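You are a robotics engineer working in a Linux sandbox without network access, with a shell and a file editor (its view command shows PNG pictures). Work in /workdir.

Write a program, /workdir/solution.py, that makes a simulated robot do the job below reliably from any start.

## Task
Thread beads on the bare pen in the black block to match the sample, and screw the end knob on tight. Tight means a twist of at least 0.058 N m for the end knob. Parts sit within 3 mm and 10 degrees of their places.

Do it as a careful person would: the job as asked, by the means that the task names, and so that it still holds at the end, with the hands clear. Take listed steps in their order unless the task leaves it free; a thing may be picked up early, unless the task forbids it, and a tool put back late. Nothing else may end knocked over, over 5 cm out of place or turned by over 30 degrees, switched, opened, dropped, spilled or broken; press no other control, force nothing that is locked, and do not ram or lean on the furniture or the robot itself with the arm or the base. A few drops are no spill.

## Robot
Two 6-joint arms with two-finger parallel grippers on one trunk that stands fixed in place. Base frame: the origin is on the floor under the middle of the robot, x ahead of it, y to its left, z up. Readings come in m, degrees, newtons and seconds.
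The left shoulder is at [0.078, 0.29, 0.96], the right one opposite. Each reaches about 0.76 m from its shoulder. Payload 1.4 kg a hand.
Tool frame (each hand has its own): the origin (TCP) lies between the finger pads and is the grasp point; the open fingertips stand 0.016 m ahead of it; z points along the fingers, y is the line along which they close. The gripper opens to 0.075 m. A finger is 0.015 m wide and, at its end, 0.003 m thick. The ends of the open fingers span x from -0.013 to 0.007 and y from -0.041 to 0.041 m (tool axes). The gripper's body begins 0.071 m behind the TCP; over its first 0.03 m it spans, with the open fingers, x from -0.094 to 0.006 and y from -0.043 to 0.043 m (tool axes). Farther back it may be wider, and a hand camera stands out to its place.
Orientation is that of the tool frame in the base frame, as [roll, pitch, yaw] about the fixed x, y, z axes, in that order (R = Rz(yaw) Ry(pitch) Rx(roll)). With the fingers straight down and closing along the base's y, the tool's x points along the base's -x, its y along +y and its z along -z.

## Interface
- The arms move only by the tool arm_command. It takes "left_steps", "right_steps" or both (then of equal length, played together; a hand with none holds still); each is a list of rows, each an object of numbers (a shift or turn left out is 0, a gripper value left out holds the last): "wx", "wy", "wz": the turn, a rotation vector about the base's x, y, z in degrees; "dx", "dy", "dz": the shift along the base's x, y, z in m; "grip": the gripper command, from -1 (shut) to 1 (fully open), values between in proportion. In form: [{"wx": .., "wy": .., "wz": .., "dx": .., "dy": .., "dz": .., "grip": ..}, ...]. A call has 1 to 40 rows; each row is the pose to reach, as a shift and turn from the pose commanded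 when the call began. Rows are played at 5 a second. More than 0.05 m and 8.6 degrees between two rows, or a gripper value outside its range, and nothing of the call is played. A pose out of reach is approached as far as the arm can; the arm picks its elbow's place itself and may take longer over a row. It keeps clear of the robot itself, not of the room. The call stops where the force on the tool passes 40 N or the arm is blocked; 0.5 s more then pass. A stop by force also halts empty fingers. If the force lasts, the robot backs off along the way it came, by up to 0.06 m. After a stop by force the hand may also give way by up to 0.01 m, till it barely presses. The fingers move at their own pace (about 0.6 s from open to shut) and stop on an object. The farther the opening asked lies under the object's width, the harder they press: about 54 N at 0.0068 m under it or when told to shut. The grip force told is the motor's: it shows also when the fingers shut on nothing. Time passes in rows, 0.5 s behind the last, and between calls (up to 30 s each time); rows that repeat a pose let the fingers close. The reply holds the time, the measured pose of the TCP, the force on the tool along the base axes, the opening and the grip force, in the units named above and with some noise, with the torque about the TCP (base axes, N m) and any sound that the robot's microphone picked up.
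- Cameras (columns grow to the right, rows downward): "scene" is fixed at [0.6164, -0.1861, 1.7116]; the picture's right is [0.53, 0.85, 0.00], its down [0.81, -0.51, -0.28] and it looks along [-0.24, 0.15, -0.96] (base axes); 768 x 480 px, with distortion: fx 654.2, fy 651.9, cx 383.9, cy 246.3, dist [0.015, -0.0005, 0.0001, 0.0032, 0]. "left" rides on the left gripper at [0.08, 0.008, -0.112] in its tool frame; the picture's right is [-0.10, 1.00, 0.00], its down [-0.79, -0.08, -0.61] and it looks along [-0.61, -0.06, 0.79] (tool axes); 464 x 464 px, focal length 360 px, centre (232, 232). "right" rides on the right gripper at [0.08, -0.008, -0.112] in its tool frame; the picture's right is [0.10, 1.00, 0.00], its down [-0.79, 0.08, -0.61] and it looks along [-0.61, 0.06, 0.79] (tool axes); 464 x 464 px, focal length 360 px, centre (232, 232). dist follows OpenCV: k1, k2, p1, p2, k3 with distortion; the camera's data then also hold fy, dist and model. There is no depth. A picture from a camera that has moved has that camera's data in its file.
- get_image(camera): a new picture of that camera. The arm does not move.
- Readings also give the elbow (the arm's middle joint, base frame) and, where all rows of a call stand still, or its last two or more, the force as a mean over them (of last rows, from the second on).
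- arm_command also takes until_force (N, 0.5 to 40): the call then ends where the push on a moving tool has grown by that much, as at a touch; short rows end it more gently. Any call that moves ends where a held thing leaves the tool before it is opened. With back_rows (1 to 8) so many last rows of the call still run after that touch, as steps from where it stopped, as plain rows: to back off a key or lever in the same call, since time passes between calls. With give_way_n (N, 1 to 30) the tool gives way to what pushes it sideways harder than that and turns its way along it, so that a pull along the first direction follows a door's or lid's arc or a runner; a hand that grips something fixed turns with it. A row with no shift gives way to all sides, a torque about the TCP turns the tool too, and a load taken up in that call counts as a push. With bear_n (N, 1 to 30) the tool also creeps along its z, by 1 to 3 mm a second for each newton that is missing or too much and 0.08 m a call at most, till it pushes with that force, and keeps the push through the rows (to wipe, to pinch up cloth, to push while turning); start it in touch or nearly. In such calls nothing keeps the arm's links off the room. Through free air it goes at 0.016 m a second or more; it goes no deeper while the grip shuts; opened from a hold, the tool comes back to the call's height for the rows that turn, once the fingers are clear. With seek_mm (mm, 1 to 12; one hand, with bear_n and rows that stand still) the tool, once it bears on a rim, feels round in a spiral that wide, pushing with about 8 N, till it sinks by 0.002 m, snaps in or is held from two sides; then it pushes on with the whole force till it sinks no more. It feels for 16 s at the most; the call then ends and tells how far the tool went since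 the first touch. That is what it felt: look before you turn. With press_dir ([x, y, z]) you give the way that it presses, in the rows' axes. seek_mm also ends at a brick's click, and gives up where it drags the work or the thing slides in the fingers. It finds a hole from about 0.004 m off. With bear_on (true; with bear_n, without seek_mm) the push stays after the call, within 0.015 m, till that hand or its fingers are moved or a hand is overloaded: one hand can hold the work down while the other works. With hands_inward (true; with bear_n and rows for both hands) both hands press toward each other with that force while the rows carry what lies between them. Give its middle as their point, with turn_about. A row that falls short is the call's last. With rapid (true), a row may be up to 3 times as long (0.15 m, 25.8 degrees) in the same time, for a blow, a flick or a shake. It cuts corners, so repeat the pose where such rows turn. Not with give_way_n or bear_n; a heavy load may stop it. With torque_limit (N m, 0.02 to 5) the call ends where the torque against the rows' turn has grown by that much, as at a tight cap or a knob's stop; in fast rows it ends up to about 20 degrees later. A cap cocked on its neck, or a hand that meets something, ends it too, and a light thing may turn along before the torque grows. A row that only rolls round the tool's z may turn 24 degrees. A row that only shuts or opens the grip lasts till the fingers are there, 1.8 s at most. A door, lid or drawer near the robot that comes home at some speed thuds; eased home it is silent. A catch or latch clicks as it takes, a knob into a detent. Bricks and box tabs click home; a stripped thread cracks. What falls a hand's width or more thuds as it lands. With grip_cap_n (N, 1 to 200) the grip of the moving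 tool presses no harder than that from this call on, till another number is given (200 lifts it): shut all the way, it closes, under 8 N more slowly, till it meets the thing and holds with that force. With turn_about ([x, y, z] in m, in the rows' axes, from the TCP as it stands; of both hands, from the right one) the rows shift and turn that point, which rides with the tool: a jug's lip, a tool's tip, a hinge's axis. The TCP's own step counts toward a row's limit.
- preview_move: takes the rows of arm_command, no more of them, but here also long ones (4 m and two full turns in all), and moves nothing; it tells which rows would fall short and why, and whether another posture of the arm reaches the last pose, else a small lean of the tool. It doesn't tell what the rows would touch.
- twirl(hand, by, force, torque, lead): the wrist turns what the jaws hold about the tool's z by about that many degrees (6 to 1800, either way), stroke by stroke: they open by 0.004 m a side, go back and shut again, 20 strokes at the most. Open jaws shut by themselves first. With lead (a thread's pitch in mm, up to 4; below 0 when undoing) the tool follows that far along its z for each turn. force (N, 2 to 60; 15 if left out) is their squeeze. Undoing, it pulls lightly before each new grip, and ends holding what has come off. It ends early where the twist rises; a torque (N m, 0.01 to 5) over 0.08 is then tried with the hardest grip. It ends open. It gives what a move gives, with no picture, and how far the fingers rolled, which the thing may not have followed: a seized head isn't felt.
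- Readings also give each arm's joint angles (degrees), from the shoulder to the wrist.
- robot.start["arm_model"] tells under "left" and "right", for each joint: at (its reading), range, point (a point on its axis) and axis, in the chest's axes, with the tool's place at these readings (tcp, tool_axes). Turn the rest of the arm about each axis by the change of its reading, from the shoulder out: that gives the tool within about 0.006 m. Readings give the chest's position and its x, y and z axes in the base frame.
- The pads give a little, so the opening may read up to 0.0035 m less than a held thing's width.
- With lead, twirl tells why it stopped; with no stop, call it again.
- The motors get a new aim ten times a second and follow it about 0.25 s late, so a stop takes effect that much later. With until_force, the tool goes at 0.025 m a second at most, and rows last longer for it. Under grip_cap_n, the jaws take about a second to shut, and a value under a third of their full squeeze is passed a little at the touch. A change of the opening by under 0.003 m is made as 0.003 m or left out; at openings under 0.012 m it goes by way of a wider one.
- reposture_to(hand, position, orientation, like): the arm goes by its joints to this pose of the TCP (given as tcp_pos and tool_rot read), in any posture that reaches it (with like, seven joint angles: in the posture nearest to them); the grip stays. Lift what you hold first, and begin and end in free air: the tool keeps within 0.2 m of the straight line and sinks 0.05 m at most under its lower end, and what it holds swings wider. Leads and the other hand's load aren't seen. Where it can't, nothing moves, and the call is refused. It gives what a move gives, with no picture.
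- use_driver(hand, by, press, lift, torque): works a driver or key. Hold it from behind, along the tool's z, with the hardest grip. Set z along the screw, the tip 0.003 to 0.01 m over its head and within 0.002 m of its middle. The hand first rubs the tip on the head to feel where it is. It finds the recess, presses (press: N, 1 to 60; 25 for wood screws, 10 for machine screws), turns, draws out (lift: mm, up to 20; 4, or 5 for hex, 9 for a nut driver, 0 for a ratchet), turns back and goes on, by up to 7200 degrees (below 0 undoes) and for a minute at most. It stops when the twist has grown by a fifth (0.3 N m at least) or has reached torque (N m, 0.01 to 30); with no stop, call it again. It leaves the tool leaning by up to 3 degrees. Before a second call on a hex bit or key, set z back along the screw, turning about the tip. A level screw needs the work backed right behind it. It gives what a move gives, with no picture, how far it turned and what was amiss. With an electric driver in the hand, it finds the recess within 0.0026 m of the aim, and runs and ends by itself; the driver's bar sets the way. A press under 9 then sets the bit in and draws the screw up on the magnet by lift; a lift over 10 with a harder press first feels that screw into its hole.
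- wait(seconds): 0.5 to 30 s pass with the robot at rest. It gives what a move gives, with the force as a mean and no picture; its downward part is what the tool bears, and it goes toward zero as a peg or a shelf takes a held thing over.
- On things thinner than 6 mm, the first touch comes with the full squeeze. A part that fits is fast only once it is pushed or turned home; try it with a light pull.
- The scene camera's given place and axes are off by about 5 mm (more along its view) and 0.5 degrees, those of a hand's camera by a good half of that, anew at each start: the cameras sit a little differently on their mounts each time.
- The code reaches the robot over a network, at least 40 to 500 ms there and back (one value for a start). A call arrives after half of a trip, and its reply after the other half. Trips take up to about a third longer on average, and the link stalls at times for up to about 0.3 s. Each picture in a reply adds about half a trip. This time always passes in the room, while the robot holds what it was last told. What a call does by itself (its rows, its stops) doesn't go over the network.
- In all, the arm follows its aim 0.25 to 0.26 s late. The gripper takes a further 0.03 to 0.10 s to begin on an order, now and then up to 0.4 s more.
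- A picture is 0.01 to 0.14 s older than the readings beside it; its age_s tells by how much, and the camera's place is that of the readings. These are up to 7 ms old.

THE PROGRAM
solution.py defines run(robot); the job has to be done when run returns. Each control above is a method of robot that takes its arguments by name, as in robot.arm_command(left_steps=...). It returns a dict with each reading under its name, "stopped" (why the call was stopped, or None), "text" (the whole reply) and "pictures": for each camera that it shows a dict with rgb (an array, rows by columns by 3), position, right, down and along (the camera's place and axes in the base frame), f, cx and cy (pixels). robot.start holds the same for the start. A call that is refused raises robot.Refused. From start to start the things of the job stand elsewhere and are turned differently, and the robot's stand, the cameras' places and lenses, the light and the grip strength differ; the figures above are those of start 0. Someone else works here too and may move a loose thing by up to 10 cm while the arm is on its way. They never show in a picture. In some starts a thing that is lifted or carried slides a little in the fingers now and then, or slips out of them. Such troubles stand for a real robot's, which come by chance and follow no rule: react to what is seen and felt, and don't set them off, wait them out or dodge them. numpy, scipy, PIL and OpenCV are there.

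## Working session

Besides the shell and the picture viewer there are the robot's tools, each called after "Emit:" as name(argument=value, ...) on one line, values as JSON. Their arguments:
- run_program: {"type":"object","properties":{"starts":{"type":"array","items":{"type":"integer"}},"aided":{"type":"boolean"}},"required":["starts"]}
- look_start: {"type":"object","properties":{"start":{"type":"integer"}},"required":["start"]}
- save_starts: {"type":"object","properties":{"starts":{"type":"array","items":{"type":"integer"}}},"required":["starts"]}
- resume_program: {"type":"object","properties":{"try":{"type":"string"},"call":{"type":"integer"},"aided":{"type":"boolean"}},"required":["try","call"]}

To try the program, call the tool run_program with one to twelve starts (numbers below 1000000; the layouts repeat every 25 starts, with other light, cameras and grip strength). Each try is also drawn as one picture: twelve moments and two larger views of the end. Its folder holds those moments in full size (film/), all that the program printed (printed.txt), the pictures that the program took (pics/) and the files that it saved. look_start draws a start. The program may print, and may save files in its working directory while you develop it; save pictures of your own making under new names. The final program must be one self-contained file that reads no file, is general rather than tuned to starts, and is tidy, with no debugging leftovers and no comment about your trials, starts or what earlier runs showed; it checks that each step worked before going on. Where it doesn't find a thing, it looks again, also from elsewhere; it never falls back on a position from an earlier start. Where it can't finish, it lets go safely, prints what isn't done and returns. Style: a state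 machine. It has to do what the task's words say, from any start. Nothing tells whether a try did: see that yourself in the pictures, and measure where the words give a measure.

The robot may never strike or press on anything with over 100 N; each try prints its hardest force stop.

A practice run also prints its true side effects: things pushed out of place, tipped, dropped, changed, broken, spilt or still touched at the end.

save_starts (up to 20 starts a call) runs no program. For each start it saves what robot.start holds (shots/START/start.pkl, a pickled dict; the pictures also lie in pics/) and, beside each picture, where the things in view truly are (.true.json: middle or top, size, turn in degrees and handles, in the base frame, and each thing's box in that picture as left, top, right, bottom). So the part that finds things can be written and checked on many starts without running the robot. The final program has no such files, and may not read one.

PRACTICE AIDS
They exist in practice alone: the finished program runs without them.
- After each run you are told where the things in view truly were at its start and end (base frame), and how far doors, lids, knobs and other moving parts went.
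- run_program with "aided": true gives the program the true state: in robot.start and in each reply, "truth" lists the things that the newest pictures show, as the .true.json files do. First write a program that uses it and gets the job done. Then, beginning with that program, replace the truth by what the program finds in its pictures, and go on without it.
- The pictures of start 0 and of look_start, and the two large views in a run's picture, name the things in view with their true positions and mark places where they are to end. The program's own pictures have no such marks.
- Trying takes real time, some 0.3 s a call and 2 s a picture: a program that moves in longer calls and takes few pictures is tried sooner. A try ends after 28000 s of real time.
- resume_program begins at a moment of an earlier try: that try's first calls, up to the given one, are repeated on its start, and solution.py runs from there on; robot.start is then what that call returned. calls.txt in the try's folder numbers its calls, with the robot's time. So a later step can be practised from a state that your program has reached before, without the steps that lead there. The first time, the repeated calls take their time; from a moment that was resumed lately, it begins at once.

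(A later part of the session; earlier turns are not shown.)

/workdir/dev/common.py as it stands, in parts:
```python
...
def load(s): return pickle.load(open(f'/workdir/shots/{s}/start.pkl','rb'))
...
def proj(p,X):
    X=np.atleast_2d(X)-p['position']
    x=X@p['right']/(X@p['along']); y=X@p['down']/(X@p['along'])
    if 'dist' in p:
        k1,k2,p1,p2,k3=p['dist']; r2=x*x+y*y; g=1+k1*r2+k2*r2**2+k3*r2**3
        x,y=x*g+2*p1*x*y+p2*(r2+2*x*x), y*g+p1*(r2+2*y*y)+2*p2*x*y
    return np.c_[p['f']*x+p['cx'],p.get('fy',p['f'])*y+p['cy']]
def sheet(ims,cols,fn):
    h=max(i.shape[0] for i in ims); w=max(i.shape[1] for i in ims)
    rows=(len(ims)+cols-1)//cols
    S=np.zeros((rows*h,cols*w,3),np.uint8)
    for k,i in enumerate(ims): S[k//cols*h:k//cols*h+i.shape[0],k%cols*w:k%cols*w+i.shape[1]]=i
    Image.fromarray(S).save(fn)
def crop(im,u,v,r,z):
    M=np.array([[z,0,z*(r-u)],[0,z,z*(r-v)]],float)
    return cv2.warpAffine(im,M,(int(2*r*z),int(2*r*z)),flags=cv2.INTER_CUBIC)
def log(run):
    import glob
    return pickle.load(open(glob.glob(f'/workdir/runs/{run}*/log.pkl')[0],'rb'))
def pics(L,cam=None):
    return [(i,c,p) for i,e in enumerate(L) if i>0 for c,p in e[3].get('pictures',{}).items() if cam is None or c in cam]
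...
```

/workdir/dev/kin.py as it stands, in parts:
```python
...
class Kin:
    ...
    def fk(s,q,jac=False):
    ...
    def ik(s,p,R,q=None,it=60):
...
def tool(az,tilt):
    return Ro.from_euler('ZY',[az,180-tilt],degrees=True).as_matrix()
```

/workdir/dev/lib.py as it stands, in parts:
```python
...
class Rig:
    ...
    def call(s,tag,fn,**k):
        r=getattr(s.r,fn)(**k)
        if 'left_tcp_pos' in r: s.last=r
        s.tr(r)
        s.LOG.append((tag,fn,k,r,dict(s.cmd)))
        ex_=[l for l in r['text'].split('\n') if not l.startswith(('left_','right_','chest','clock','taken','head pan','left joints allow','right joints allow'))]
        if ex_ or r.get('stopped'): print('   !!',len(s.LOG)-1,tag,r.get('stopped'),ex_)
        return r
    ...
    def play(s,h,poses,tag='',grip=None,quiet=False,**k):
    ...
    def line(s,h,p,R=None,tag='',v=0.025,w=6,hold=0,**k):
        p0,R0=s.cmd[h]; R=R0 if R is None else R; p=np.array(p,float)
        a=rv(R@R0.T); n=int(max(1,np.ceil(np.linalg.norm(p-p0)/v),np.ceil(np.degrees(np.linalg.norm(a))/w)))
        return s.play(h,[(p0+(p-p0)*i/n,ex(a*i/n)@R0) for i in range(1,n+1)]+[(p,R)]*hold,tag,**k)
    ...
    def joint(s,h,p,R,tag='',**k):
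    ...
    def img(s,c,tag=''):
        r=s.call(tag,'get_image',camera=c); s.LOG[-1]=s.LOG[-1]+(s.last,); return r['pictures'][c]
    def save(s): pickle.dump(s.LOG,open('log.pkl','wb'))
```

View /workdir/runs/007_start6/film.png

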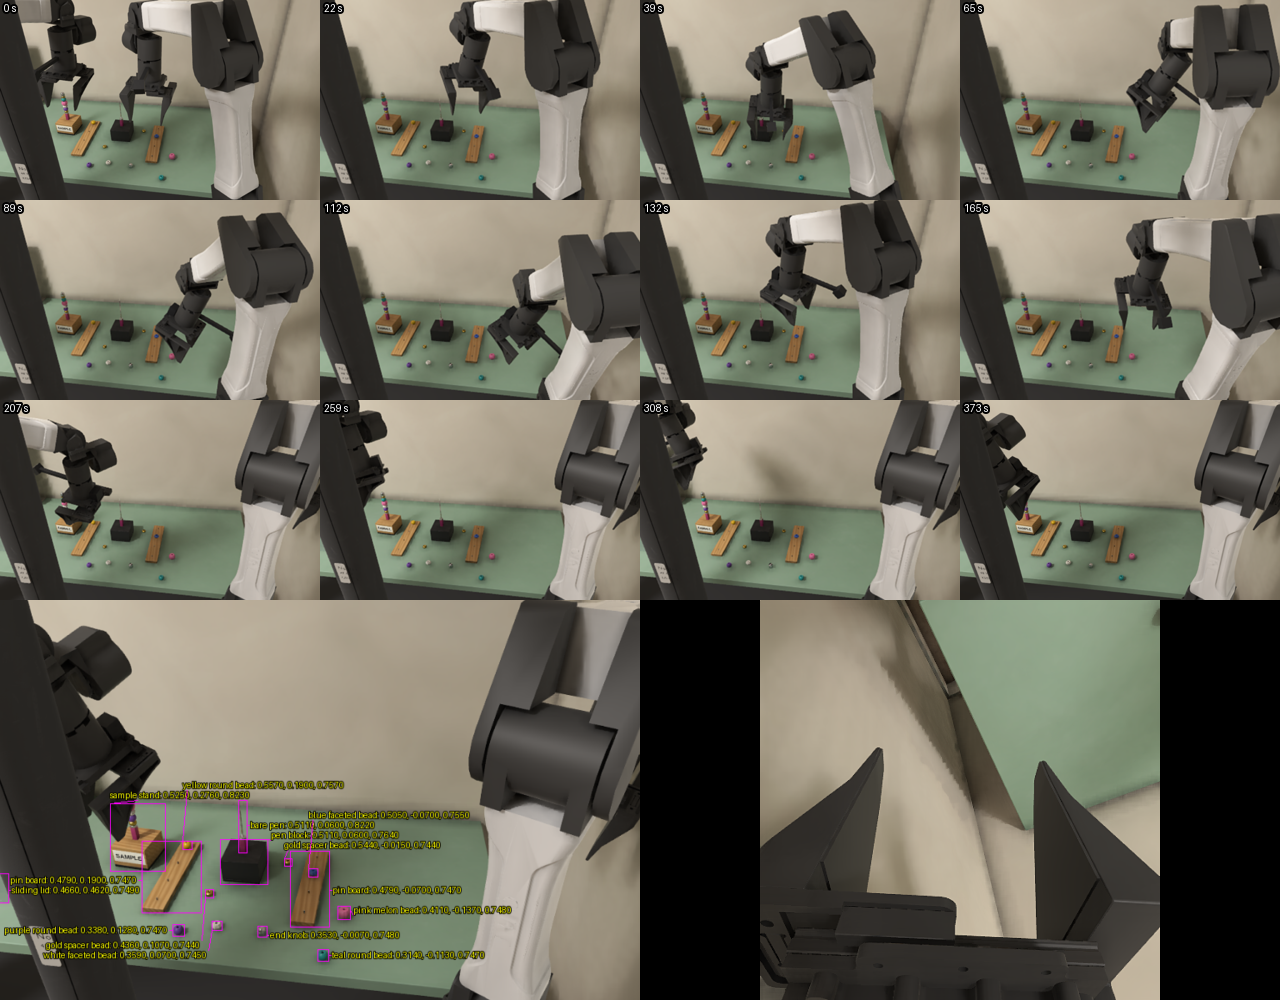

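```bash
cd /workdir; cat > dev/an3.py <<'EOF'
import sys,os; sys.path.insert(0,'dev')
from common import *; from lib import *
from scipy.optimize import least_squares
np.set_printoptions(linewidth=200,suppress=True,precision=2)
COL=dict(blue=(-.23,.78,.3),gold=(.37,-.7,.3),pink=(.82,.47,.35),purple=(.58,.89,.45),teal=(-.84,.13,.45),yellow=(.38,-1.16,.4))
def chroma(im,t=None):
    f=cv2.GaussianBlur(im.astype(np.float32),(0,0),0.6)+1
    if t is None:
        hsv=cv2.cvtColor(im,cv2.COLOR_RGB2HSV)
        m=(hsv[...,0]>35)&(hsv[...,0]<85)&(hsv[...,1]>30)&(hsv[...,2]>60); t=np.median(f[m],0)
    a=np.log(f/t); return a[...,0]-a[...,1],a[...,2]-a[...,1],a.mean(2)
def obs(L,h,T):
    out=[]
    for e in L:
        if e[1]!='get_image' or h not in e[3]['pictures']: continue
        p=e[3]['pictures'][h]; a,b,l=chroma(p['rgb']); O=[]
        for k,t in enumerate(T):
            n=t['name'].split()[0]
            X=np.array(t['centre']); z=(X-p['position'])@p['along']
            if z<0.05: continue
            uv=proj(p,X)[0]; r=360*t['size'][0]/2/z
            if n in COL: m=np.hypot(a-COL[n][0],b-COL[n][1])<COL[n][2]
            elif n=='white': m=(np.hypot(a-.19,b-.1)<.09)&(l>-0.3)
            else: continue
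            m&=l>-1.5
            N,lb,st,ce=cv2.connectedComponentsWithStats(m.astype(np.uint8)); best=None
            for i in range(1,N):
                if np.hypot(*(ce[i]-uv))<40 and st[i,4]>0.4*np.pi*r*r and st[i,4]<2*np.pi*r*r and st[i,0]>0 and st[i,1]>0 and st[i,0]+st[i,2]<464 and st[i,1]+st[i,3]<464:
                    ys,xs=np.nonzero(lb==i); hull=cv2.convexHull(np.c_[xs,ys]); M=cv2.moments(hull); c=np.array([M['m10'],M['m01']])/M['m00']
                    ring=cv2.dilate((lb==i).astype(np.uint8),np.ones((7,7)))&(lb!=i)
                    if ((l<-0.55)&(np.hypot(a-.15,b-.15)<.12))[ring>0].mean()>0.12: continue
                    if best is None or np.hypot(*(c-uv))<np.hypot(*(best-uv)): best=c
            if best is not None: O.append((k,best+0.5))
        r=e[5]; out.append(dict(p=p,O=O,q=np.radians(np.array(r[h+'_joint angles'])[IDX]),P=np.array(r[h+'_tcp_pos']),R=rot(r[h+'_tool_rot']),cmd=e[4][h],F=r[h+'_contact_force']))
    return out
if __name__=='__main__':
  D={}
  for s in (13,10,6):
    L=log('007_start%d'%s); T=L[0][3]['truth']
    for h in('left','right'):
        D[s,h]=(obs(L,h,T),T,L[0][3]['arm_model'][h]); print(s,h,[len(o['O']) for o in D[s,h][0]])
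        for o in D[s,h][0]: o['p']={k:v for k,v in o['p'].items() if k!='rgb'}
  pickle.dump(D,open('dev/cal.pkl','wb'))
EOF
python3 dev/an3.py
cat > dev/an4.py <<'EOF'
import sys,os; sys.path.insert(0,'dev')
from common import *; from lib import *
from scipy.optimize import least_squares
np.set_printoptions(linewidth=200,suppress=True,precision=2)
D=pickle.load(open('dev/cal.pkl','rb'))
for (s,h),(O,T,m) in D.items():
    K=Kin(m); X0=np.array([t['centre'] for t in T]); O=[o for o in O if len(o['O'])>=3]
    for o in O:
        p=o['p']; C=np.c_[p['right'],p['down'],p['along']]
        o['J']=K.fk(o['q'],True)[2]; o['C']=C; o['k']=[k for k,_ in o['O']]; o['uv']=np.array([u for _,u in o['O']])
        # gravity torque approx: point masses
        q=o['q']; a2=q[1]; a3=q[1]+q[2]-np.radians(13.8); ax=o['J'][3:].T
        pts=[];R=np.eye(3);t=np.zeros(3)
        for i in range(6):
            pts.append(R@K.p[i]+t); Ri=ex(K.a[i]*(q[i]-K.q0[i])); t=R@(K.p[i]-Ri@K.p[i])+t; R=R@Ri
        ms=[(1,(pts[1]+pts[2])/2,1.4),(2,(pts[2]+pts[3])/2,1.0),(3,pts[4],0.45),(4,pts[5],0.4),(5,o['P']+o['R']@[-0.04,0,-0.1],0.7)]
        o['g']=np.array([sum(np.cross(c-pts[i],[0,0,-9.8*mm])@ax[i] for j,c,mm in ms if j>=i) for i in range(6)])
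    def model(x,o,mode):
        dq=np.radians(x[:6]); 
        if 's' in mode: dq=dq+np.radians(x[12:18])*o['g']
        P,R=K.fk(o['q']+dq); P0,R0=K.fk(o['q']); P=o['P']+P-P0; R=R@R0.T@o['R']
        cp=o['R'].T@(o['p']['position']-o['P']); cR=o['R'].T@o['C']
        if 't' in mode: cp=cp+x[6:9]*1e-3; cR=ex(np.radians(x[9:12]))@cR
        pos=P+R@cp; C=R@cR
        if 'b' in mode: B=ex(np.radians(x[21:24])); pos=K.p[0]+B@(pos-K.p[0])+x[18:21]*1e-3; C=B@C
        return pos,C
    for mode in ('','t','ts','tsb'):
        def f(x):
            X=X0+x[24:].reshape(-1,3)*1e-3; r=[]
            for o in O:
                pos,C=model(x,o,mode); Y=(X[o['k']]-pos)@C
                r.append((Y[:,:2]/Y[:,2:]*360.5+232-o['uv']).ravel())
            return np.r_[np.concatenate(r),x[:24]*np.r_[[.1]*6,[.1]*3,[.3]*3,[.5]*6,[.1]*3,[.5]*3],x[24:]*2]
        S=least_squares(f,np.zeros(24+X0.size),loss='soft_l1'); r=S.fun[:-24-X0.size]
        print(s,h,mode,'mad %.2f'%(1.48*np.median(np.abs(r))),'q',S.x[:6],'t',S.x[6:12],'s',S.x[12:18],'b',S.x[18:24])
EOF
python3 dev/an4.py
```

```text
13 left [6, 8, 6, 5, 6, 8, 2, 7, 4, 5, 6, 7, 3, 8, 6, 5, 7, 5, 5, 7, 8, 7, 7, 6, 5, 8, 8, 5, 7, 5, 6, 7, 5, 3, 3, 4, 6, 7, 5, 3, 5, 7, 5, 8, 6]
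13 right [4, 7, 7, 4, 7, 8, 4, 6, 6, 4, 7, 6, 5, 3, 6, 5, 6, 5, 6, 5, 4, 7, 7, 5, 4, 8, 6, 3, 7, 6, 6, 5, 4, 3, 4, 5, 7, 5, 7, 4, 6, 4, 3, 6, 5]
10 left [6, 8, 8, 5, 7, 8, 6, 6, 7, 4, 5, 5, 6, 5, 8, 7, 5, 6, 5, 7, 6, 4, 4, 4, 5, 6, 4, 3, 5, 6, 4, 5, 5, 4, 5, 6, 5, 6, 4, 5, 4, 8, 4, 7, 6]
10 right [5, 5, 5, 3, 6, 4, 2, 5, 5, 6, 4, 4, 3, 5, 5, 6, 8, 6, 7, 5, 6, 5, 6, 4, 3, 5, 8, 4, 5, 4, 4, 4, 6, 5, 5, 5, 4, 3, 6, 6, 6, 5, 3, 5, 6]
6 left [5, 6, 7, 3, 6, 4, 5, 4, 5, 5, 5, 5, 3, 6, 4, 4, 5, 5, 6, 6, 5, 3, 7, 6, 5, 5, 5, 5, 6, 5, 6, 5, 7, 5, 5, 5, 4, 6, 5, 3, 6, 6, 6, 5, 6]
6 right [6, 6, 3, 5, 7, 7, 6, 5, 7, 5, 6, 7, 5, 6, 7, 5, 6, 7, 3, 7, 7, 7, 6, 7, 5, 7, 7, 4, 5, 6, 5, 6, 5, 4, 8, 6, 5, 5, 5, 6, 7, 7, 5, 6, 6]
13 left  mad 1.88 q [-1.69 -0.73  0.92  2.06 -1.03  1.41] t [-0.  0. -0. -0.  0.  0.] s [-0.  0. -0.  0.  0.  0.] b [ 0. -0. -0. -0.  0.  0.]
13 left t mad 0.83 q [-1.28  0.12  0.55  2.26 -0.72  2.31] t [  5.19   2.36 -11.51  -0.06  -0.42   0.65] s [ 0. -0.  0.  0.  0.  0.] b [ 0. -0. -0. -0. -0. -0.]
13 left ts mad 0.82 q [-1.37  1.01 -0.11  2.68 -0.74  1.71] t [ 6.57  2.86 -9.04  0.13 -0.59  0.21] s [ 0.   -0.05 -0.08  0.35 -0.07  1.05] b [ 0.  0. -0.  0. -0.  0.]
13 left tsb mad 0.62 q [ 0.23  0.09  0.21  2.74 -0.73  2.02] t [ 2.04  2.65 -6.83  0.05 -0.2   0.33] s [-0.    0.07  0.06  0.44  1.64  0.37] b [14.96  2.3  -4.27 -0.15 -1.32  0.2 ]
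13 right  mad 1.53 q [-0.47  0.31 -0.03 -2.7  -0.14  1.36] t [-0.  0.  0. -0. -0. -0.] s [ 0. -0.  0. -0. -0.  0.] b [ 0. -0.  0. -0.  0. -0.]
13 right t mad 0.88 q [ 0.    0.52 -0.42 -2.6   0.14  0.91] t [ 3.69 -2.67 -0.85  0.04 -0.38  0.62] s [-0.  0. -0. -0.  0. -0.] b [-0.  0. -0.  0.  0. -0.]
13 right ts mad 0.73 q [ 0.45 -2.01  1.05 -3.02  0.2   1.16] t [ 0.08 -2.37  1.34  0.11  0.02  0.46] s [ 0.    0.14  0.03  0.17  0.86 -0.18] b [ 0.  0.  0.  0. -0. -0.]
13 right tsb mad 0.54 q [-0.17 -0.17  0.49 -3.25  0.24  0.59] t [ 2.2  -2.42  3.35 -0.02 -0.1   1.01] s [-0.    0.06 -0.05  0.38  0.89  0.33] b [-12.93   0.1   -0.05   0.07  -0.93   0.08]
10 left  mad 1.02 q [-1.32  0.93 -0.37 -1.25 -3.31  2.09] t [ 0. -0. -0.  0.  0. -0.] s [ 0. -0. -0. -0.  0.  0.] b [-0.  0.  0.  0.  0. -0.]
10 left t mad 0.75 q [-1.09  0.42  0.09 -1.28 -3.22  4.06] t [ 2.21  5.8   0.06 -0.14 -0.27  1.99] s [-0. -0. -0. -0.  0.  0.] b [-0. -0. -0. -0.  0. -0.]
10 left ts mad 0.57 q [-1.15 -2.34  1.05 -1.57 -3.19  2.5 ] t [ 1.69  2.45  5.96 -0.01 -0.18  0.38] s [0.   0.12 0.08 0.33 1.58 0.01] b [ 0.  0. -0.  0. -0.  0.]
10 left tsb mad 0.44 q [-0.87 -0.9   0.55 -1.61 -3.22  2.5 ] t [ 1.52  1.65  4.32 -0.07 -0.07  0.35] s [0.   0.07 0.02 0.32 1.02 0.15] b [-4.81  3.62  0.04  0.59 -0.74  0.01]
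10 right  mad 1.47 q [-0.99 -0.56  0.39  0.79 -0.2  -3.74] t [ 0. -0.  0.  0.  0.  0.] s [ 0.  0. -0. -0. -0.  0.] b [ 0. -0. -0. -0.  0. -0.]
10 right t mad 0.70 q [-0.17 -0.1   0.43  0.66  0.21 -2.24] t [ 4.67 -9.59 -3.57 -0.28 -0.66 -1.34] s [ 0.  0.  0. -0.  0. -0.] b [-0.  0.  0.  0.  0. -0.]
10 right ts mad 0.70 q [-0.2   0.45  0.16  0.89  0.19 -2.87] t [ 5.64 -8.35 -2.27 -0.29 -0.76 -0.73] s [-0.   -0.03 -0.06  0.22  0.13  0.68] b [ 0.  0.  0.  0. -0. -0.]
10 right tsb mad 0.64 q [ 0.41 -0.62  0.64  0.88  0.19 -2.57] t [ 2.36 -7.62 -3.15 -0.19 -0.4  -0.91] s [0.   0.07 0.04 0.22 0.86 0.34] b [ 7.95  3.73 -4.35 -0.11 -0.98 -0.32]
6 left  mad 1.44 q [-0.77 -1.12  0.75  2.74  2.    0.67] t [-0.  0. -0.  0. -0.  0.] s [ 0. -0.  0.  0.  0.  0.] b [-0.  0.  0.  0. -0.  0.]
6 left t mad 1.00 q [-0.58 -0.01  0.43  2.66  2.32  2.72] t [-2.42  6.08 -3.32  0.35 -0.23  2.07] s [ 0. -0.  0.  0.  0. -0.] b [-0.  0.  0. -0. -0. -0.]
6 left ts mad 0.94 q [-0.33  1.92 -0.41  2.99  2.38  1.88] t [-1.82  5.58 -4.05  0.51 -0.22  1.09] s [ 0.   -0.1  -0.13  0.27 -0.93  0.8 ] b [ 0.  0. -0. -0.  0. -0.]
6 left tsb mad 0.67 q [ 1.16 -0.08  0.9   2.5   2.28  1.91] t [-5.38  3.21  1.28  0.18  0.13  1.16] s [0.   0.06 0.01 0.62 1.54 0.15] b [15.01 -0.31 -1.87 -0.32 -1.24  0.45]
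6 right  mad 1.09 q [-3.19 -0.48  0.9   2.42 -3.81  1.59] t [ 0. -0.  0. -0. -0. -0.] s [ 0.  0. -0. -0. -0. -0.] b [ 0. -0.  0.  0.  0. -0.]
6 right t mad 0.92 q [-2.85  0.3   0.51  2.66 -3.61  1.96] t [ 0.15 -1.67 -4.98 -0.05 -0.24 -0.28] s [ 0.  0.  0. -0. -0.  0.] b [ 0. -0.  0.  0.  0.  0.]
6 right ts mad 0.89 q [-2.83  1.11  0.24  2.9  -3.48  1.62] t [ 1.3  -2.22 -2.11 -0.17 -0.36  0.02] s [ 0.   -0.05 -0.15  0.55 -0.2   0.47] b [-0. -0.  0.  0.  0. -0.]
6 right tsb mad 0.60 q [-1.28 -0.25  1.12  2.92 -3.5   2.11] t [-1.03 -1.05  1.69 -0.02 -0.18 -0.23] s [ 0.    0.08 -0.04  0.69  2.26 -0.11] b [16.23 -1.07 -2.31  0.1  -1.44 -0.13]
```

```bash
cd /workdir; cat > dev/an5.py <<'EOF'
import sys,os; sys.path.insert(0,'dev')
from common import *; from lib import *
ims=[]
for s in (13,10,6):
    L=log('007_start%d'%s)
    for h in('left','right'):
        P=np.array([p['rgb'] for i,c,p in pics(L,[h])][:12]).astype(np.float32)
        M=np.percentile(P,70,axis=0).astype(np.uint8)
        tips=[(135,190),(329,178)] if h=='left' else [(135,178),(329,192)]
        for u,v in tips: ims.append(crop(M,u,v+10,30,6))
sheet(ims,4,'dev/a.png')
L=log('004'); I=lambda i:list(L[i][3]['pictures'].values())[0]['rgb']
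sheet([np.clip(crop(I(i),u,v,r,256/r)*2.0,0,255).astype(np.uint8) for i,u,v,r in [(16,290,250,64),(21,300,125,64),(15,229,230,64)]],3,'dev/b.png')
EOF
python3 dev/an5.py
```

```text
(no output)
```

View /workdir/dev/a.png

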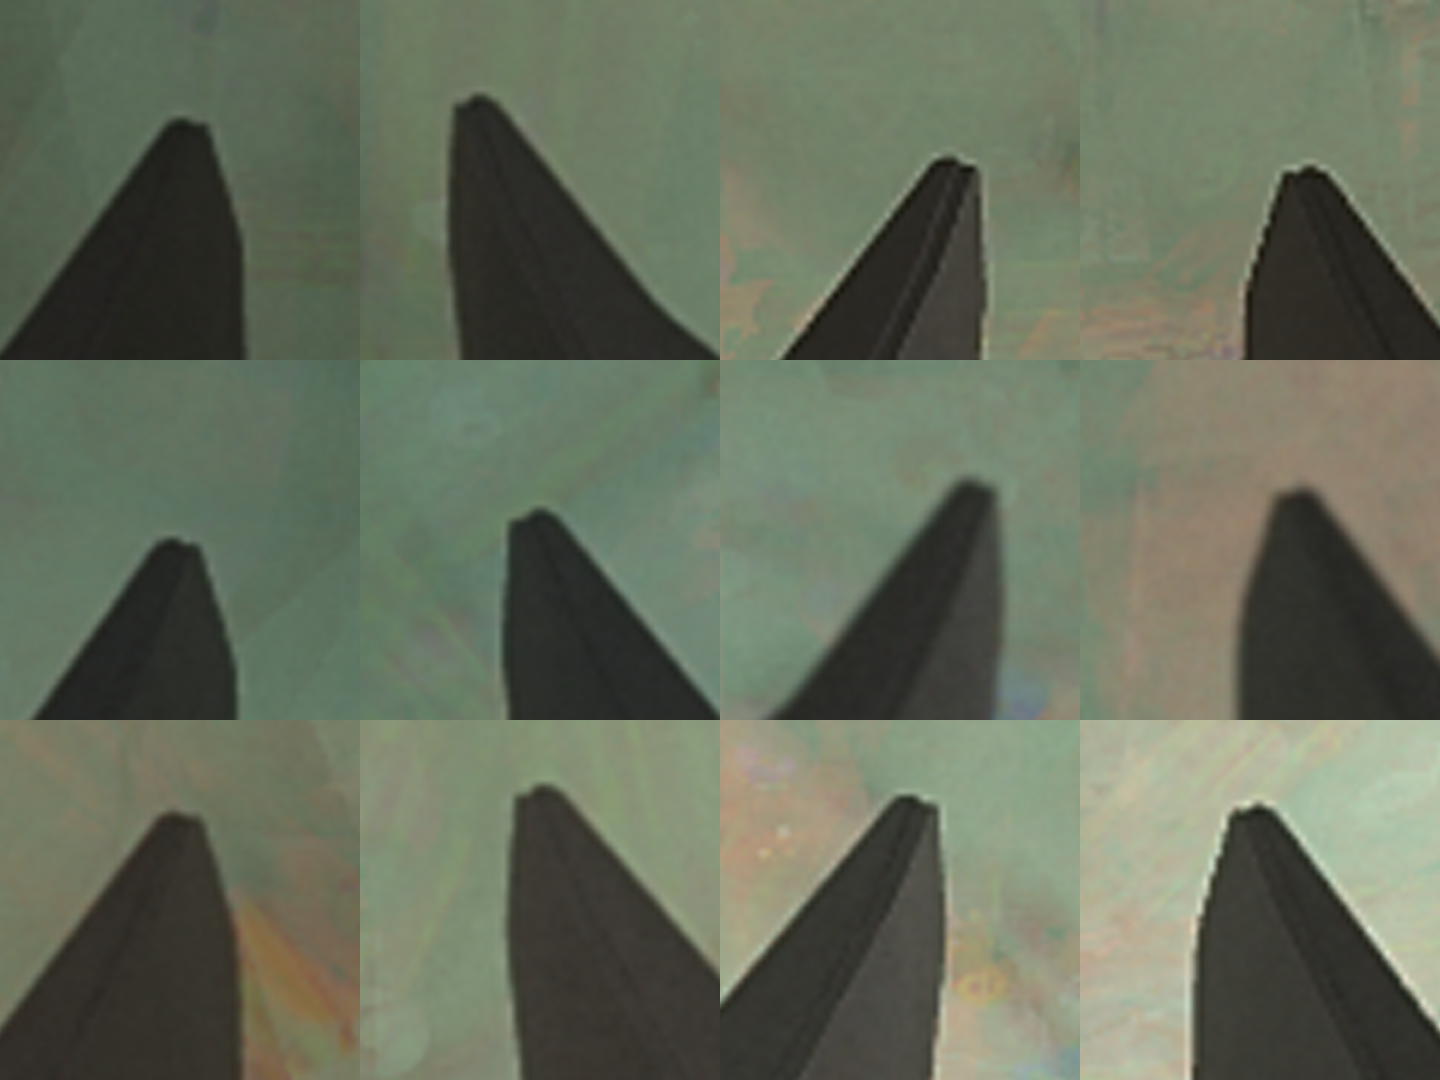

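View /workdir/dev/b.png

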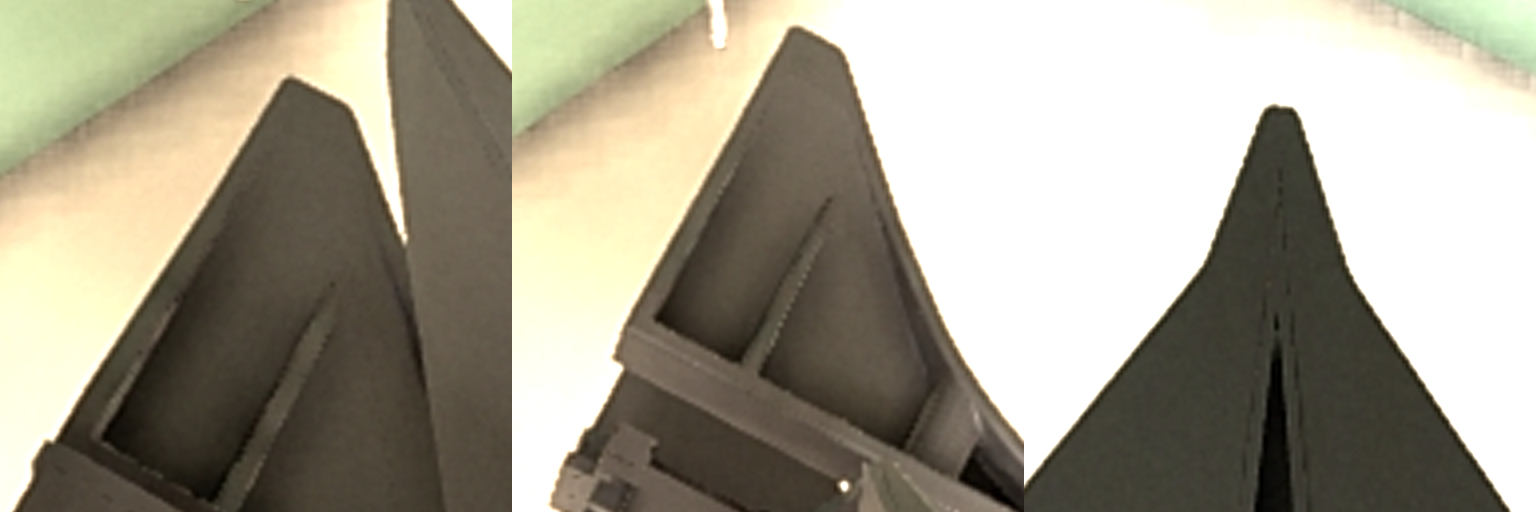

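```bash
cd /workdir; cat > dev/an6.py <<'EOF'
import sys,os; sys.path.insert(0,'dev')
from common import *; from lib import *
np.set_printoptions(linewidth=200,suppress=True,precision=2)
def tip(im,u,v):
    g=im[...,1].astype(np.float32); Z=4; r=22
    c=cv2.warpAffine(g,np.array([[Z,0,Z*(r-u)],[0,Z,Z*(r-v)]],float),(2*r*Z,2*r*Z),flags=cv2.INTER_LINEAR)
    lo,hi=np.percentile(c,5),np.percentile(c,70)
    n,lb,st,_=cv2.connectedComponentsWithStats((c<(lo+hi)/2).astype(np.uint8))
    k=np.bincount(lb[-1])[1:].argmax()+1
    ys,xs=np.nonzero(lb==k); top=ys.min()
    if top<4 or st[k,4]>0.35*c.size: return None
    s=ys<top+3*Z
    return np.array([xs[s].mean()/Z+u-r,top/Z+v-r])+0.5
for h in('left','right'):
  A=[];M=[]
  for s in sorted(map(int,os.listdir('shots'))):
    d=load(s); p=d['pictures'][h]; P=np.array(d[h+'_tcp_pos']); R=rot(d[h+'_tool_rot'])
    cp=R.T@(p['position']-P); C=R.T@np.c_[p['right'],p['down'],p['along']]; M.append(np.r_[cp*1e3,np.degrees(rv(C))])
    t=[tip(p['rgb'],u,v) for u,v in ([(135,194),(329,180)] if h=='left' else [(135,180),(329,194)])]
    if t[0] is None or t[1] is None: continue
    D=[C@np.r_[(a-232)/360.5,1] for a in t]; 
    S=np.linalg.lstsq(np.c_[-D[0],D[1]],[0,0.078,0],rcond=None)[0]
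    A.append(np.r_[t[0],t[1],1e3*(cp+(S[0]*D[0]+S[1]*D[1])/2)])
  A=np.array(A); print(h,len(A),np.median(A,0),1.48*np.median(np.abs(A-np.median(A,0)),0),A.mean(0)); print(np.mean(M,0),np.std(M,0)); print(ex(np.radians(np.mean(M,0)[3:])).round(5).tolist())
EOF
python3 dev/an6.py
```

```text
left 31 [134.83 191.5  329.95 175.5    6.99  -0.59  15.41] [5.97 5.18 7.06 5.18 4.1  1.72 4.47] [132.79 191.56 329.51 175.96   8.13  -0.07  13.27]
[  80.04    7.83 -111.29  -28.46  -31.36   91.75] [0.44 0.48 0.26 0.08 0.06 0.06]
[[-0.09719, -0.78698, -0.60928], [0.99527, -0.07697, -0.05934], [-0.0002, -0.61216, 0.79073]]Traceback (most recent call last):
  File "/workdir/dev/an6.py", line 19, in <module>
    t=[tip(p['rgb'],u,v) for u,v in ([(135,194),(329,180)] if h=='left' else [(135,180),(329,194)])]
       ~~~^^^^^^^^^^^^^^
  File "/workdir/dev/an6.py", line 9, in tip
    k=np.bincount(lb[-1])[1:].argmax()+1
      ~~~~~~~~~~~~~~~~~~~~~~~~~~~~~~^^
ValueError: attempt to get argmax of an empty sequence
```

```bash
cd /workdir; cat > solution.py <<'EOF'
import sys; sys.path.insert(0,'/workdir/dev')
from lib import *
def run(robot):
    G=Rig(robot)
    try: go(G)
    finally: G.save()
def go(G):
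    pen=G.T['bare pen'].copy(); pen[2]=0.898
    G.joint('left',[0.28,0.3,1.0],tool(0,5),'park')
    h='right'; K=G.K[h]; rng=np.random.default_rng(0)
    G.line(h,[0.3,-0.15,0.95],tool(0,0))
    for g in (1,0.5,0,-0.5,-0.8,1):
        G.line(h,[0.3,-0.15,0.95],tool(0,0),grip=g,hold=4); G.img(h,'grip')
    az=G.az(h,pen); R=tool(az,35); u=np.array([np.cos(np.radians(az)),np.sin(np.radians(az)),0]); v=np.cross([0,0,1],u); z=np.array([0,0,1.])
    G.joint(h,pen+[0,0,0.06]-0.03*u,R,'pre'); 
    c=pen+[0,0,0.025]-0.01*u
    def rec(tag):
        G.call('w','wait',seconds=0.5); G.img(h,tag)
    for name,d,n in [('z20_1',0.02*z,1),('z20_4',0.02*z,4),('z20_12',0.02*z,12),('zv20_4',0.02*z+0.01*v,4),('zuv20_4',0.02*z+0.01*v-0.015*u,4),('zuv20_12',0.02*z+0.01*v-0.015*u,12)]:
        for i in range(8):
            p=c+rng.uniform(-2e-3,2e-3,3)
            G.play(h,[(p+d*1.3,R)]*2+[(p+d*(1-k/n),R) for k in range(n+1)],quiet=True); rec(name)
    for name,amp,rep,N in [('d1',1,1,10),('d2',1,2,8),('d3',0.6,2,8),('d4',2,1,16),('d5',1,1,30)]:
        for i in range(8):
            p=c+rng.uniform(-2e-3,2e-3,3); q,_=K.ik(p,R,G.q(h)); A=np.radians([0.8,-1.5,1.2,-1.5,1.5,1.5])*amp
            G.play(h,[K.fk(q+A*(-1)**k*(1-k/N)) for k in range(N) for _ in range(rep)]+[(p,R)],quiet=True); rec(name)
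EOF
```

```text
(no output)
```

Emit:
run_program(starts=[13], aided=true)

```text
start 13: the program crashed; ended at 360 s after 232 calls; force stops 0; side effects: none; picture: runs/008_start13/film.png
truly, at the start (base frame, m): gold spacer bead middle [0.578, -0.008, 0.744], turned -93.0 degrees; purple round bead middle [0.381, -0.073, 0.747], turned 55.0 degrees; white faceted bead middle [0.43, -0.034, 0.745], turned 94.0 degrees; pink melon bead middle [0.623, -0.112, 0.748], turned 12.0 degrees; teal round bead middle [0.389, 0.025, 0.747], turned 72.0 degrees; gold spacer bead middle [0.461, 0.037, 0.744], turned 102.0 degrees; end knob middle [0.326, -0.06, 0.748], turned -46.0 degrees; pin board middle [0.479, -0.17, 0.747], turned -90.0 degrees; bare pen middle [0.511, -0.04, 0.822], turned -90.0 degrees; blue faceted bead middle [0.505, -0.17, 0.755], turned -90.0 degrees; pin board middle [0.479, 0.09, 0.747], turned -90.0 degrees; pen block middle [0.511, -0.04, 0.764], turned -90.0 degrees; yellow round bead middle [0.557, 0.09, 0.757], turned -90.0 degrees; sliding lid middle [0.466, 0.362, 0.749], turned 0.0 degrees; sample stand middle [0.64, 0.119, 0.823], turned -73.0 degrees
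truly, at the end (base frame, m): gold spacer bead middle [0.578, -0.008, 0.744], turned -93.0 degrees; purple round bead middle [0.381, -0.073, 0.747], turned 55.0 degrees; white faceted bead middle [0.43, -0.034, 0.745], turned 94.0 degrees; pink melon bead middle [0.623, -0.112, 0.748], turned 12.0 degrees; teal round bead middle [0.389, 0.025, 0.747], turned 72.0 degrees; gold spacer bead middle [0.461, 0.037, 0.744], turned 102.0 degrees; end knob middle [0.326, -0.06, 0.748], turned -46.0 degrees; bare pen middle [0.511, -0.04, 0.822], turned -90.0 degrees; pen block middle [0.511, -0.04, 0.764], turned -90.0 degrees; blue faceted bead middle [0.505, -0.17, 0.755], turned -90.0 degrees; yellow round bead middle [0.557, 0.09, 0.757], turned -90.0 degrees; pin board middle [0.479, -0.17, 0.747], turned -90.0 degrees; pin board middle [0.479, 0.09, 0.747], turned -90.0 degrees; sample stand middle [0.64, 0.119, 0.823], turned -73.0 degrees; sliding lid middle [0.466, 0.362, 0.749], turned 0.0 degrees; wooden bead case middle [0.526, 0.58, 0.761], turned -90.0 degrees
  1 park     l t=2.3 p=[280.6 299.4 999.9] e=[ 0.6 -0.6 -0.1] er=[0.4 0.5 0. ] F=[3.4, -1.2, 1.3] T=[-0.01, 0.03, 0.07] w=0.0750 g=0.1
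  2          r t=3.7 p=[ 300.2 -148.2  954.2] e=[0.2 1.8 4.2] er=[ 0.5 -0.3  0.1] F=[0.9, 1.3, 2.4] T=[0.04, 0.07, -0.03] w=0.0750 g=0.2
  3          r t=5.4 p=[ 300.1 -148.3  954.1] e=[0.1 1.7 4.1] er=[ 0.5 -0.3  0.1] F=[0.4, 0.6, 1.1] T=[0.03, 0.07, -0.04] w=0.0750 g=0.0
  5          r t=7.8 p=[ 300.  -148.3  953.9] e=[0.  1.7 3.9] er=[ 0.5 -0.2  0.1] F=[-0.7, 0.9, 1.5] T=[-0.02, 0.02, -0.03] w=0.0560 g=0.1
  7          r t=10.2 p=[ 300.  -148.4  952.3] e=[0.  1.6 2.3] er=[ 0.4 -0.3  0.1] F=[0.4, 1.9, 1.4] T=[0.01, 0.04, -0.02] w=0.0380 g=0.0
  9          r t=12.6 p=[ 299.8 -148.7  952.3] e=[-0.2  1.3  2.3] er=[ 0.3 -0.2  0.1] F=[-1.3, -1.2, 0.1] T=[0.05, 0.03, -0.03] w=0.0190 g=0.0
 11          r t=15.0 p=[ 299.7 -148.6  952.1] e=[-0.3  1.4  2.1] er=[ 0.2 -0.3  0.2] F=[0.4, 0.6, 0.9] T=[0.0, 0.01, 0.02] w=0.0080 g=0.1
 13          r t=17.5 p=[ 299.9 -149.4  952. ] e=[-0.1  0.6  2. ] er=[ 0.1 -0.3  0.3] F=[-0.1, 0.9, 0.9] T=[0.0, -0.01, 0.03] w=0.0750 g=0.1
 15 pre      r t=20.5 p=[482.3 -58.9 960. ] e=[-2.7 -3.9  2. ] er=[ 0.   0.5 -0.3] F=[1.7, 1.8, 1.2] T=[-0.06, 0.09, -0.07] w=0.0750 g=0.1
Traceback (most recent call last):
  File "solution.py", line 5, in run
    try: go(G)
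         ~~^^^
  File "solution.py", line 26, in go
    G.play(h,[K.fk(q+A*(-1)**k*(1-k/N)) for k in range(N) for _ in range(rep)]+[(p,R)],quiet=True); rec(name)
    ~~~~~~^^^^^^^^^^^^^^^^^^^^^^^^^^^^^^^^^^^^^^^^^^^^^^^^^^^^^^^^^^^^^^^^^^^^^^^^^^^^^^^^^^^^^^^^
  File "/workdir/dev/lib.py", line 40, in play
    r=s.call(tag,'arm_command',**{h+'_steps':rows},**k)
  File "/workdir/dev/lib.py", line 21, in call
    r=getattr(s.r,fn)(**k)
Refused: row 2 steps farther than a row can; nothing moved
```

```bash
cd /workdir; cat > dev/an7.py <<'EOF'
import sys,os; sys.path.insert(0,'dev')
from common import *; from lib import *
np.set_printoptions(linewidth=200,suppress=True,precision=2)
L=log(sys.argv[1]); K=Kin(L[0][3]['arm_model']['right'])
E=[e for e in L if e[1]=='get_image' and e[0]!='grip']
pen=np.array([t['centre'] for t in L[0][3]['truth'] if t['name']=='bare pen'][0]); pen[2]=0.898
az=np.arctan2(pen[1]+.3,pen[0]-.06); B=np.array([[np.cos(az),np.sin(az),0],[-np.sin(az),np.cos(az),0],[0,0,1]])
ref=E[0][3]['pictures']['right']['rgb']; uv0=np.array(eval(sys.argv[2])) if len(sys.argv)>2 else None
if uv0 is None: Image.fromarray(ref).save('dev/a.png')
R={}
for e in E:
    r=e[5]; p=e[3]['pictures']['right']; d=B@(np.array(r['right_tcp_pos'])-e[4]['right'][0])*1e3; res=[0,0]
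    if uv0 is not None:
        T=ref[uv0[1]-14:uv0[1]+8,uv0[0]-10:uv0[0]+10]; M=cv2.matchTemplate(p['rgb'][uv0[1]-60:uv0[1]+50,uv0[0]-50:uv0[0]+50],T,cv2.TM_CCOEFF_NORMED); M=cv2.resize(M,None,fx=4,fy=4,interpolation=cv2.INTER_CUBIC)
        uv=np.array(cv2.minMaxLoc(M)[3])/4+uv0-[40,46]; res=(uv-proj(p,pen)[0])*0.37
    R.setdefault(e[0],[]).append(np.r_[d,res])
for k,v in R.items(): v=np.array(v); print(k,'mean',v.mean(0),'std',v.std(0),'true tang',(v[:,1]-v[:,3]).std().round(2))
EOF
python3 dev/an7.py 008
```

```text
z20_1 mean [ 0.66 -0.31  6.01  0.    0.  ] std [0.2  0.68 2.15 0.   0.  ] true tang 0.68
z20_4 mean [0.49 0.14 5.46 0.   0.  ] std [0.35 0.4  1.42 0.   0.  ] true tang 0.4
z20_12 mean [ 0.1  -0.21  3.02  0.    0.  ] std [0.23 0.73 1.12 0.   0.  ] true tang 0.73
zv20_4 mean [0.51 1.35 5.44 0.   0.  ] std [0.38 0.27 1.6  0.   0.  ] true tang 0.27
zuv20_4 mean [-5.08  1.38  1.34  0.    0.  ] std [0.34 0.28 0.3  0.   0.  ] true tang 0.28
zuv20_12 mean [-4.52  1.75  1.91  0.    0.  ] std [0.17 0.35 0.51 0.   0.  ] true tang 0.35
d1 mean [-0.8   0.13 -0.87  0.    0.  ] std [0.45 0.3  0.88 0.   0.  ] true tang 0.3
d2 mean [-0.69  0.26 -1.44  0.    0.  ] std [0.56 0.24 0.59 0.   0.  ] true tang 0.24
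d3 mean [-0.55  0.51 -1.63  0.    0.  ] std [0.6  0.35 1.23 0.   0.  ] true tang 0.35
```

View /workdir/dev/a.png

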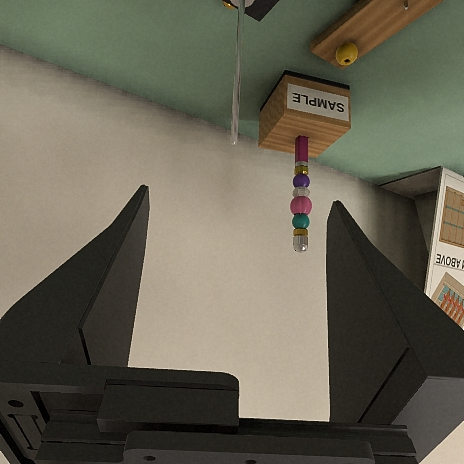

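```bash
cd /workdir; python3 dev/an7.py 008 "(234,143)"; cat > dev/an8.py <<'EOF'
import sys,os; sys.path.insert(0,'dev')
from common import *; from lib import *
exec(open('dev/an6.py').read().split("for h in")[0])
L=log('008'); h='right'
t0=None
for e in L:
    if e[0]=='grip':
        d=e[5]; p=e[3]['pictures'][h]; w=d['right_gripper_width']; P=np.array(d[h+'_tcp_pos']); R=rot(d[h+'_tool_rot'])
        cp=R.T@(p['position']-P); C=R.T@np.c_[p['right'],p['down'],p['along']]
        if w<0.01: continue
        t=[tip(p['rgb'],*(proj(p,P+R@[0.005,sg*(w/2+.0015),0.016])[0]+[10,3])) for sg in(-1,1)]
        if t[0] is None or t[1] is None: print(w,t); continue
        D=[C@np.r_[(a-232)/360.5,1] for a in t]; S=np.linalg.lstsq(np.c_[-D[0],D[1]],[0,w+0.003,0],rcond=None)[0]
        print(w,t,np.linalg.norm(t[0]-t[1]),1e3*(cp+(S[0]*D[0]+S[1]*D[1])/2))
EOF
python3 dev/an8.py
```

```text
z20_1 mean [ 0.66 -0.31  6.01 -1.09 -5.49] std [0.2  0.68 2.15 0.56 1.44] true tang 1.19
z20_4 mean [ 0.49  0.14  5.46 -1.6  -4.81] std [0.35 0.4  1.42 0.42 0.1 ] true tang 0.78
z20_12 mean [ 0.1  -0.21  3.02 -1.41 -6.26] std [0.23 0.73 1.12 0.69 1.66] true tang 1.41
zv20_4 mean [ 0.51  1.35  5.44 -2.68 -4.8 ] std [0.38 0.27 1.6  0.13 0.15] true tang 0.29
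zuv20_4 mean [-5.08  1.38  1.34 -2.28 -8.48] std [0.34 0.28 0.3  0.24 0.56] true tang 0.37
zuv20_12 mean [-4.52  1.75  1.91 -2.25 -8.24] std [0.17 0.35 0.51 0.21 0.32] true tang 0.46
d1 mean [-0.8   0.13 -0.87 -1.68 -8.26] std [0.45 0.3  0.88 0.26 0.69] true tang 0.41
d2 mean [-0.69  0.26 -1.44 -1.59 -7.98] std [0.56 0.24 0.59 0.31 1.54] true tang 0.38
d3 mean [-0.55  0.51 -1.63 -2.59 -8.72] std [0.6  0.35 1.23 2.43 1.26] true tang 2.53
0.075 [array([143.76, 184.79]), array([337.13, 200.35])] 193.9948026597065 [ 5.35  3.18 12.35]
0.056 [None, array([313.98, 198.51])]
0.038 [None, array([292.6 , 196.78])]
0.019 [array([214.65, 189.93]), array([269.45, 194.99])] 55.03727679454717 [ 5.93  2.97 11.49]
0.075 [array([143.75, 184.85]), array([337.  , 200.22])] 193.85713065856595 [ 5.27  3.   12.27]
```

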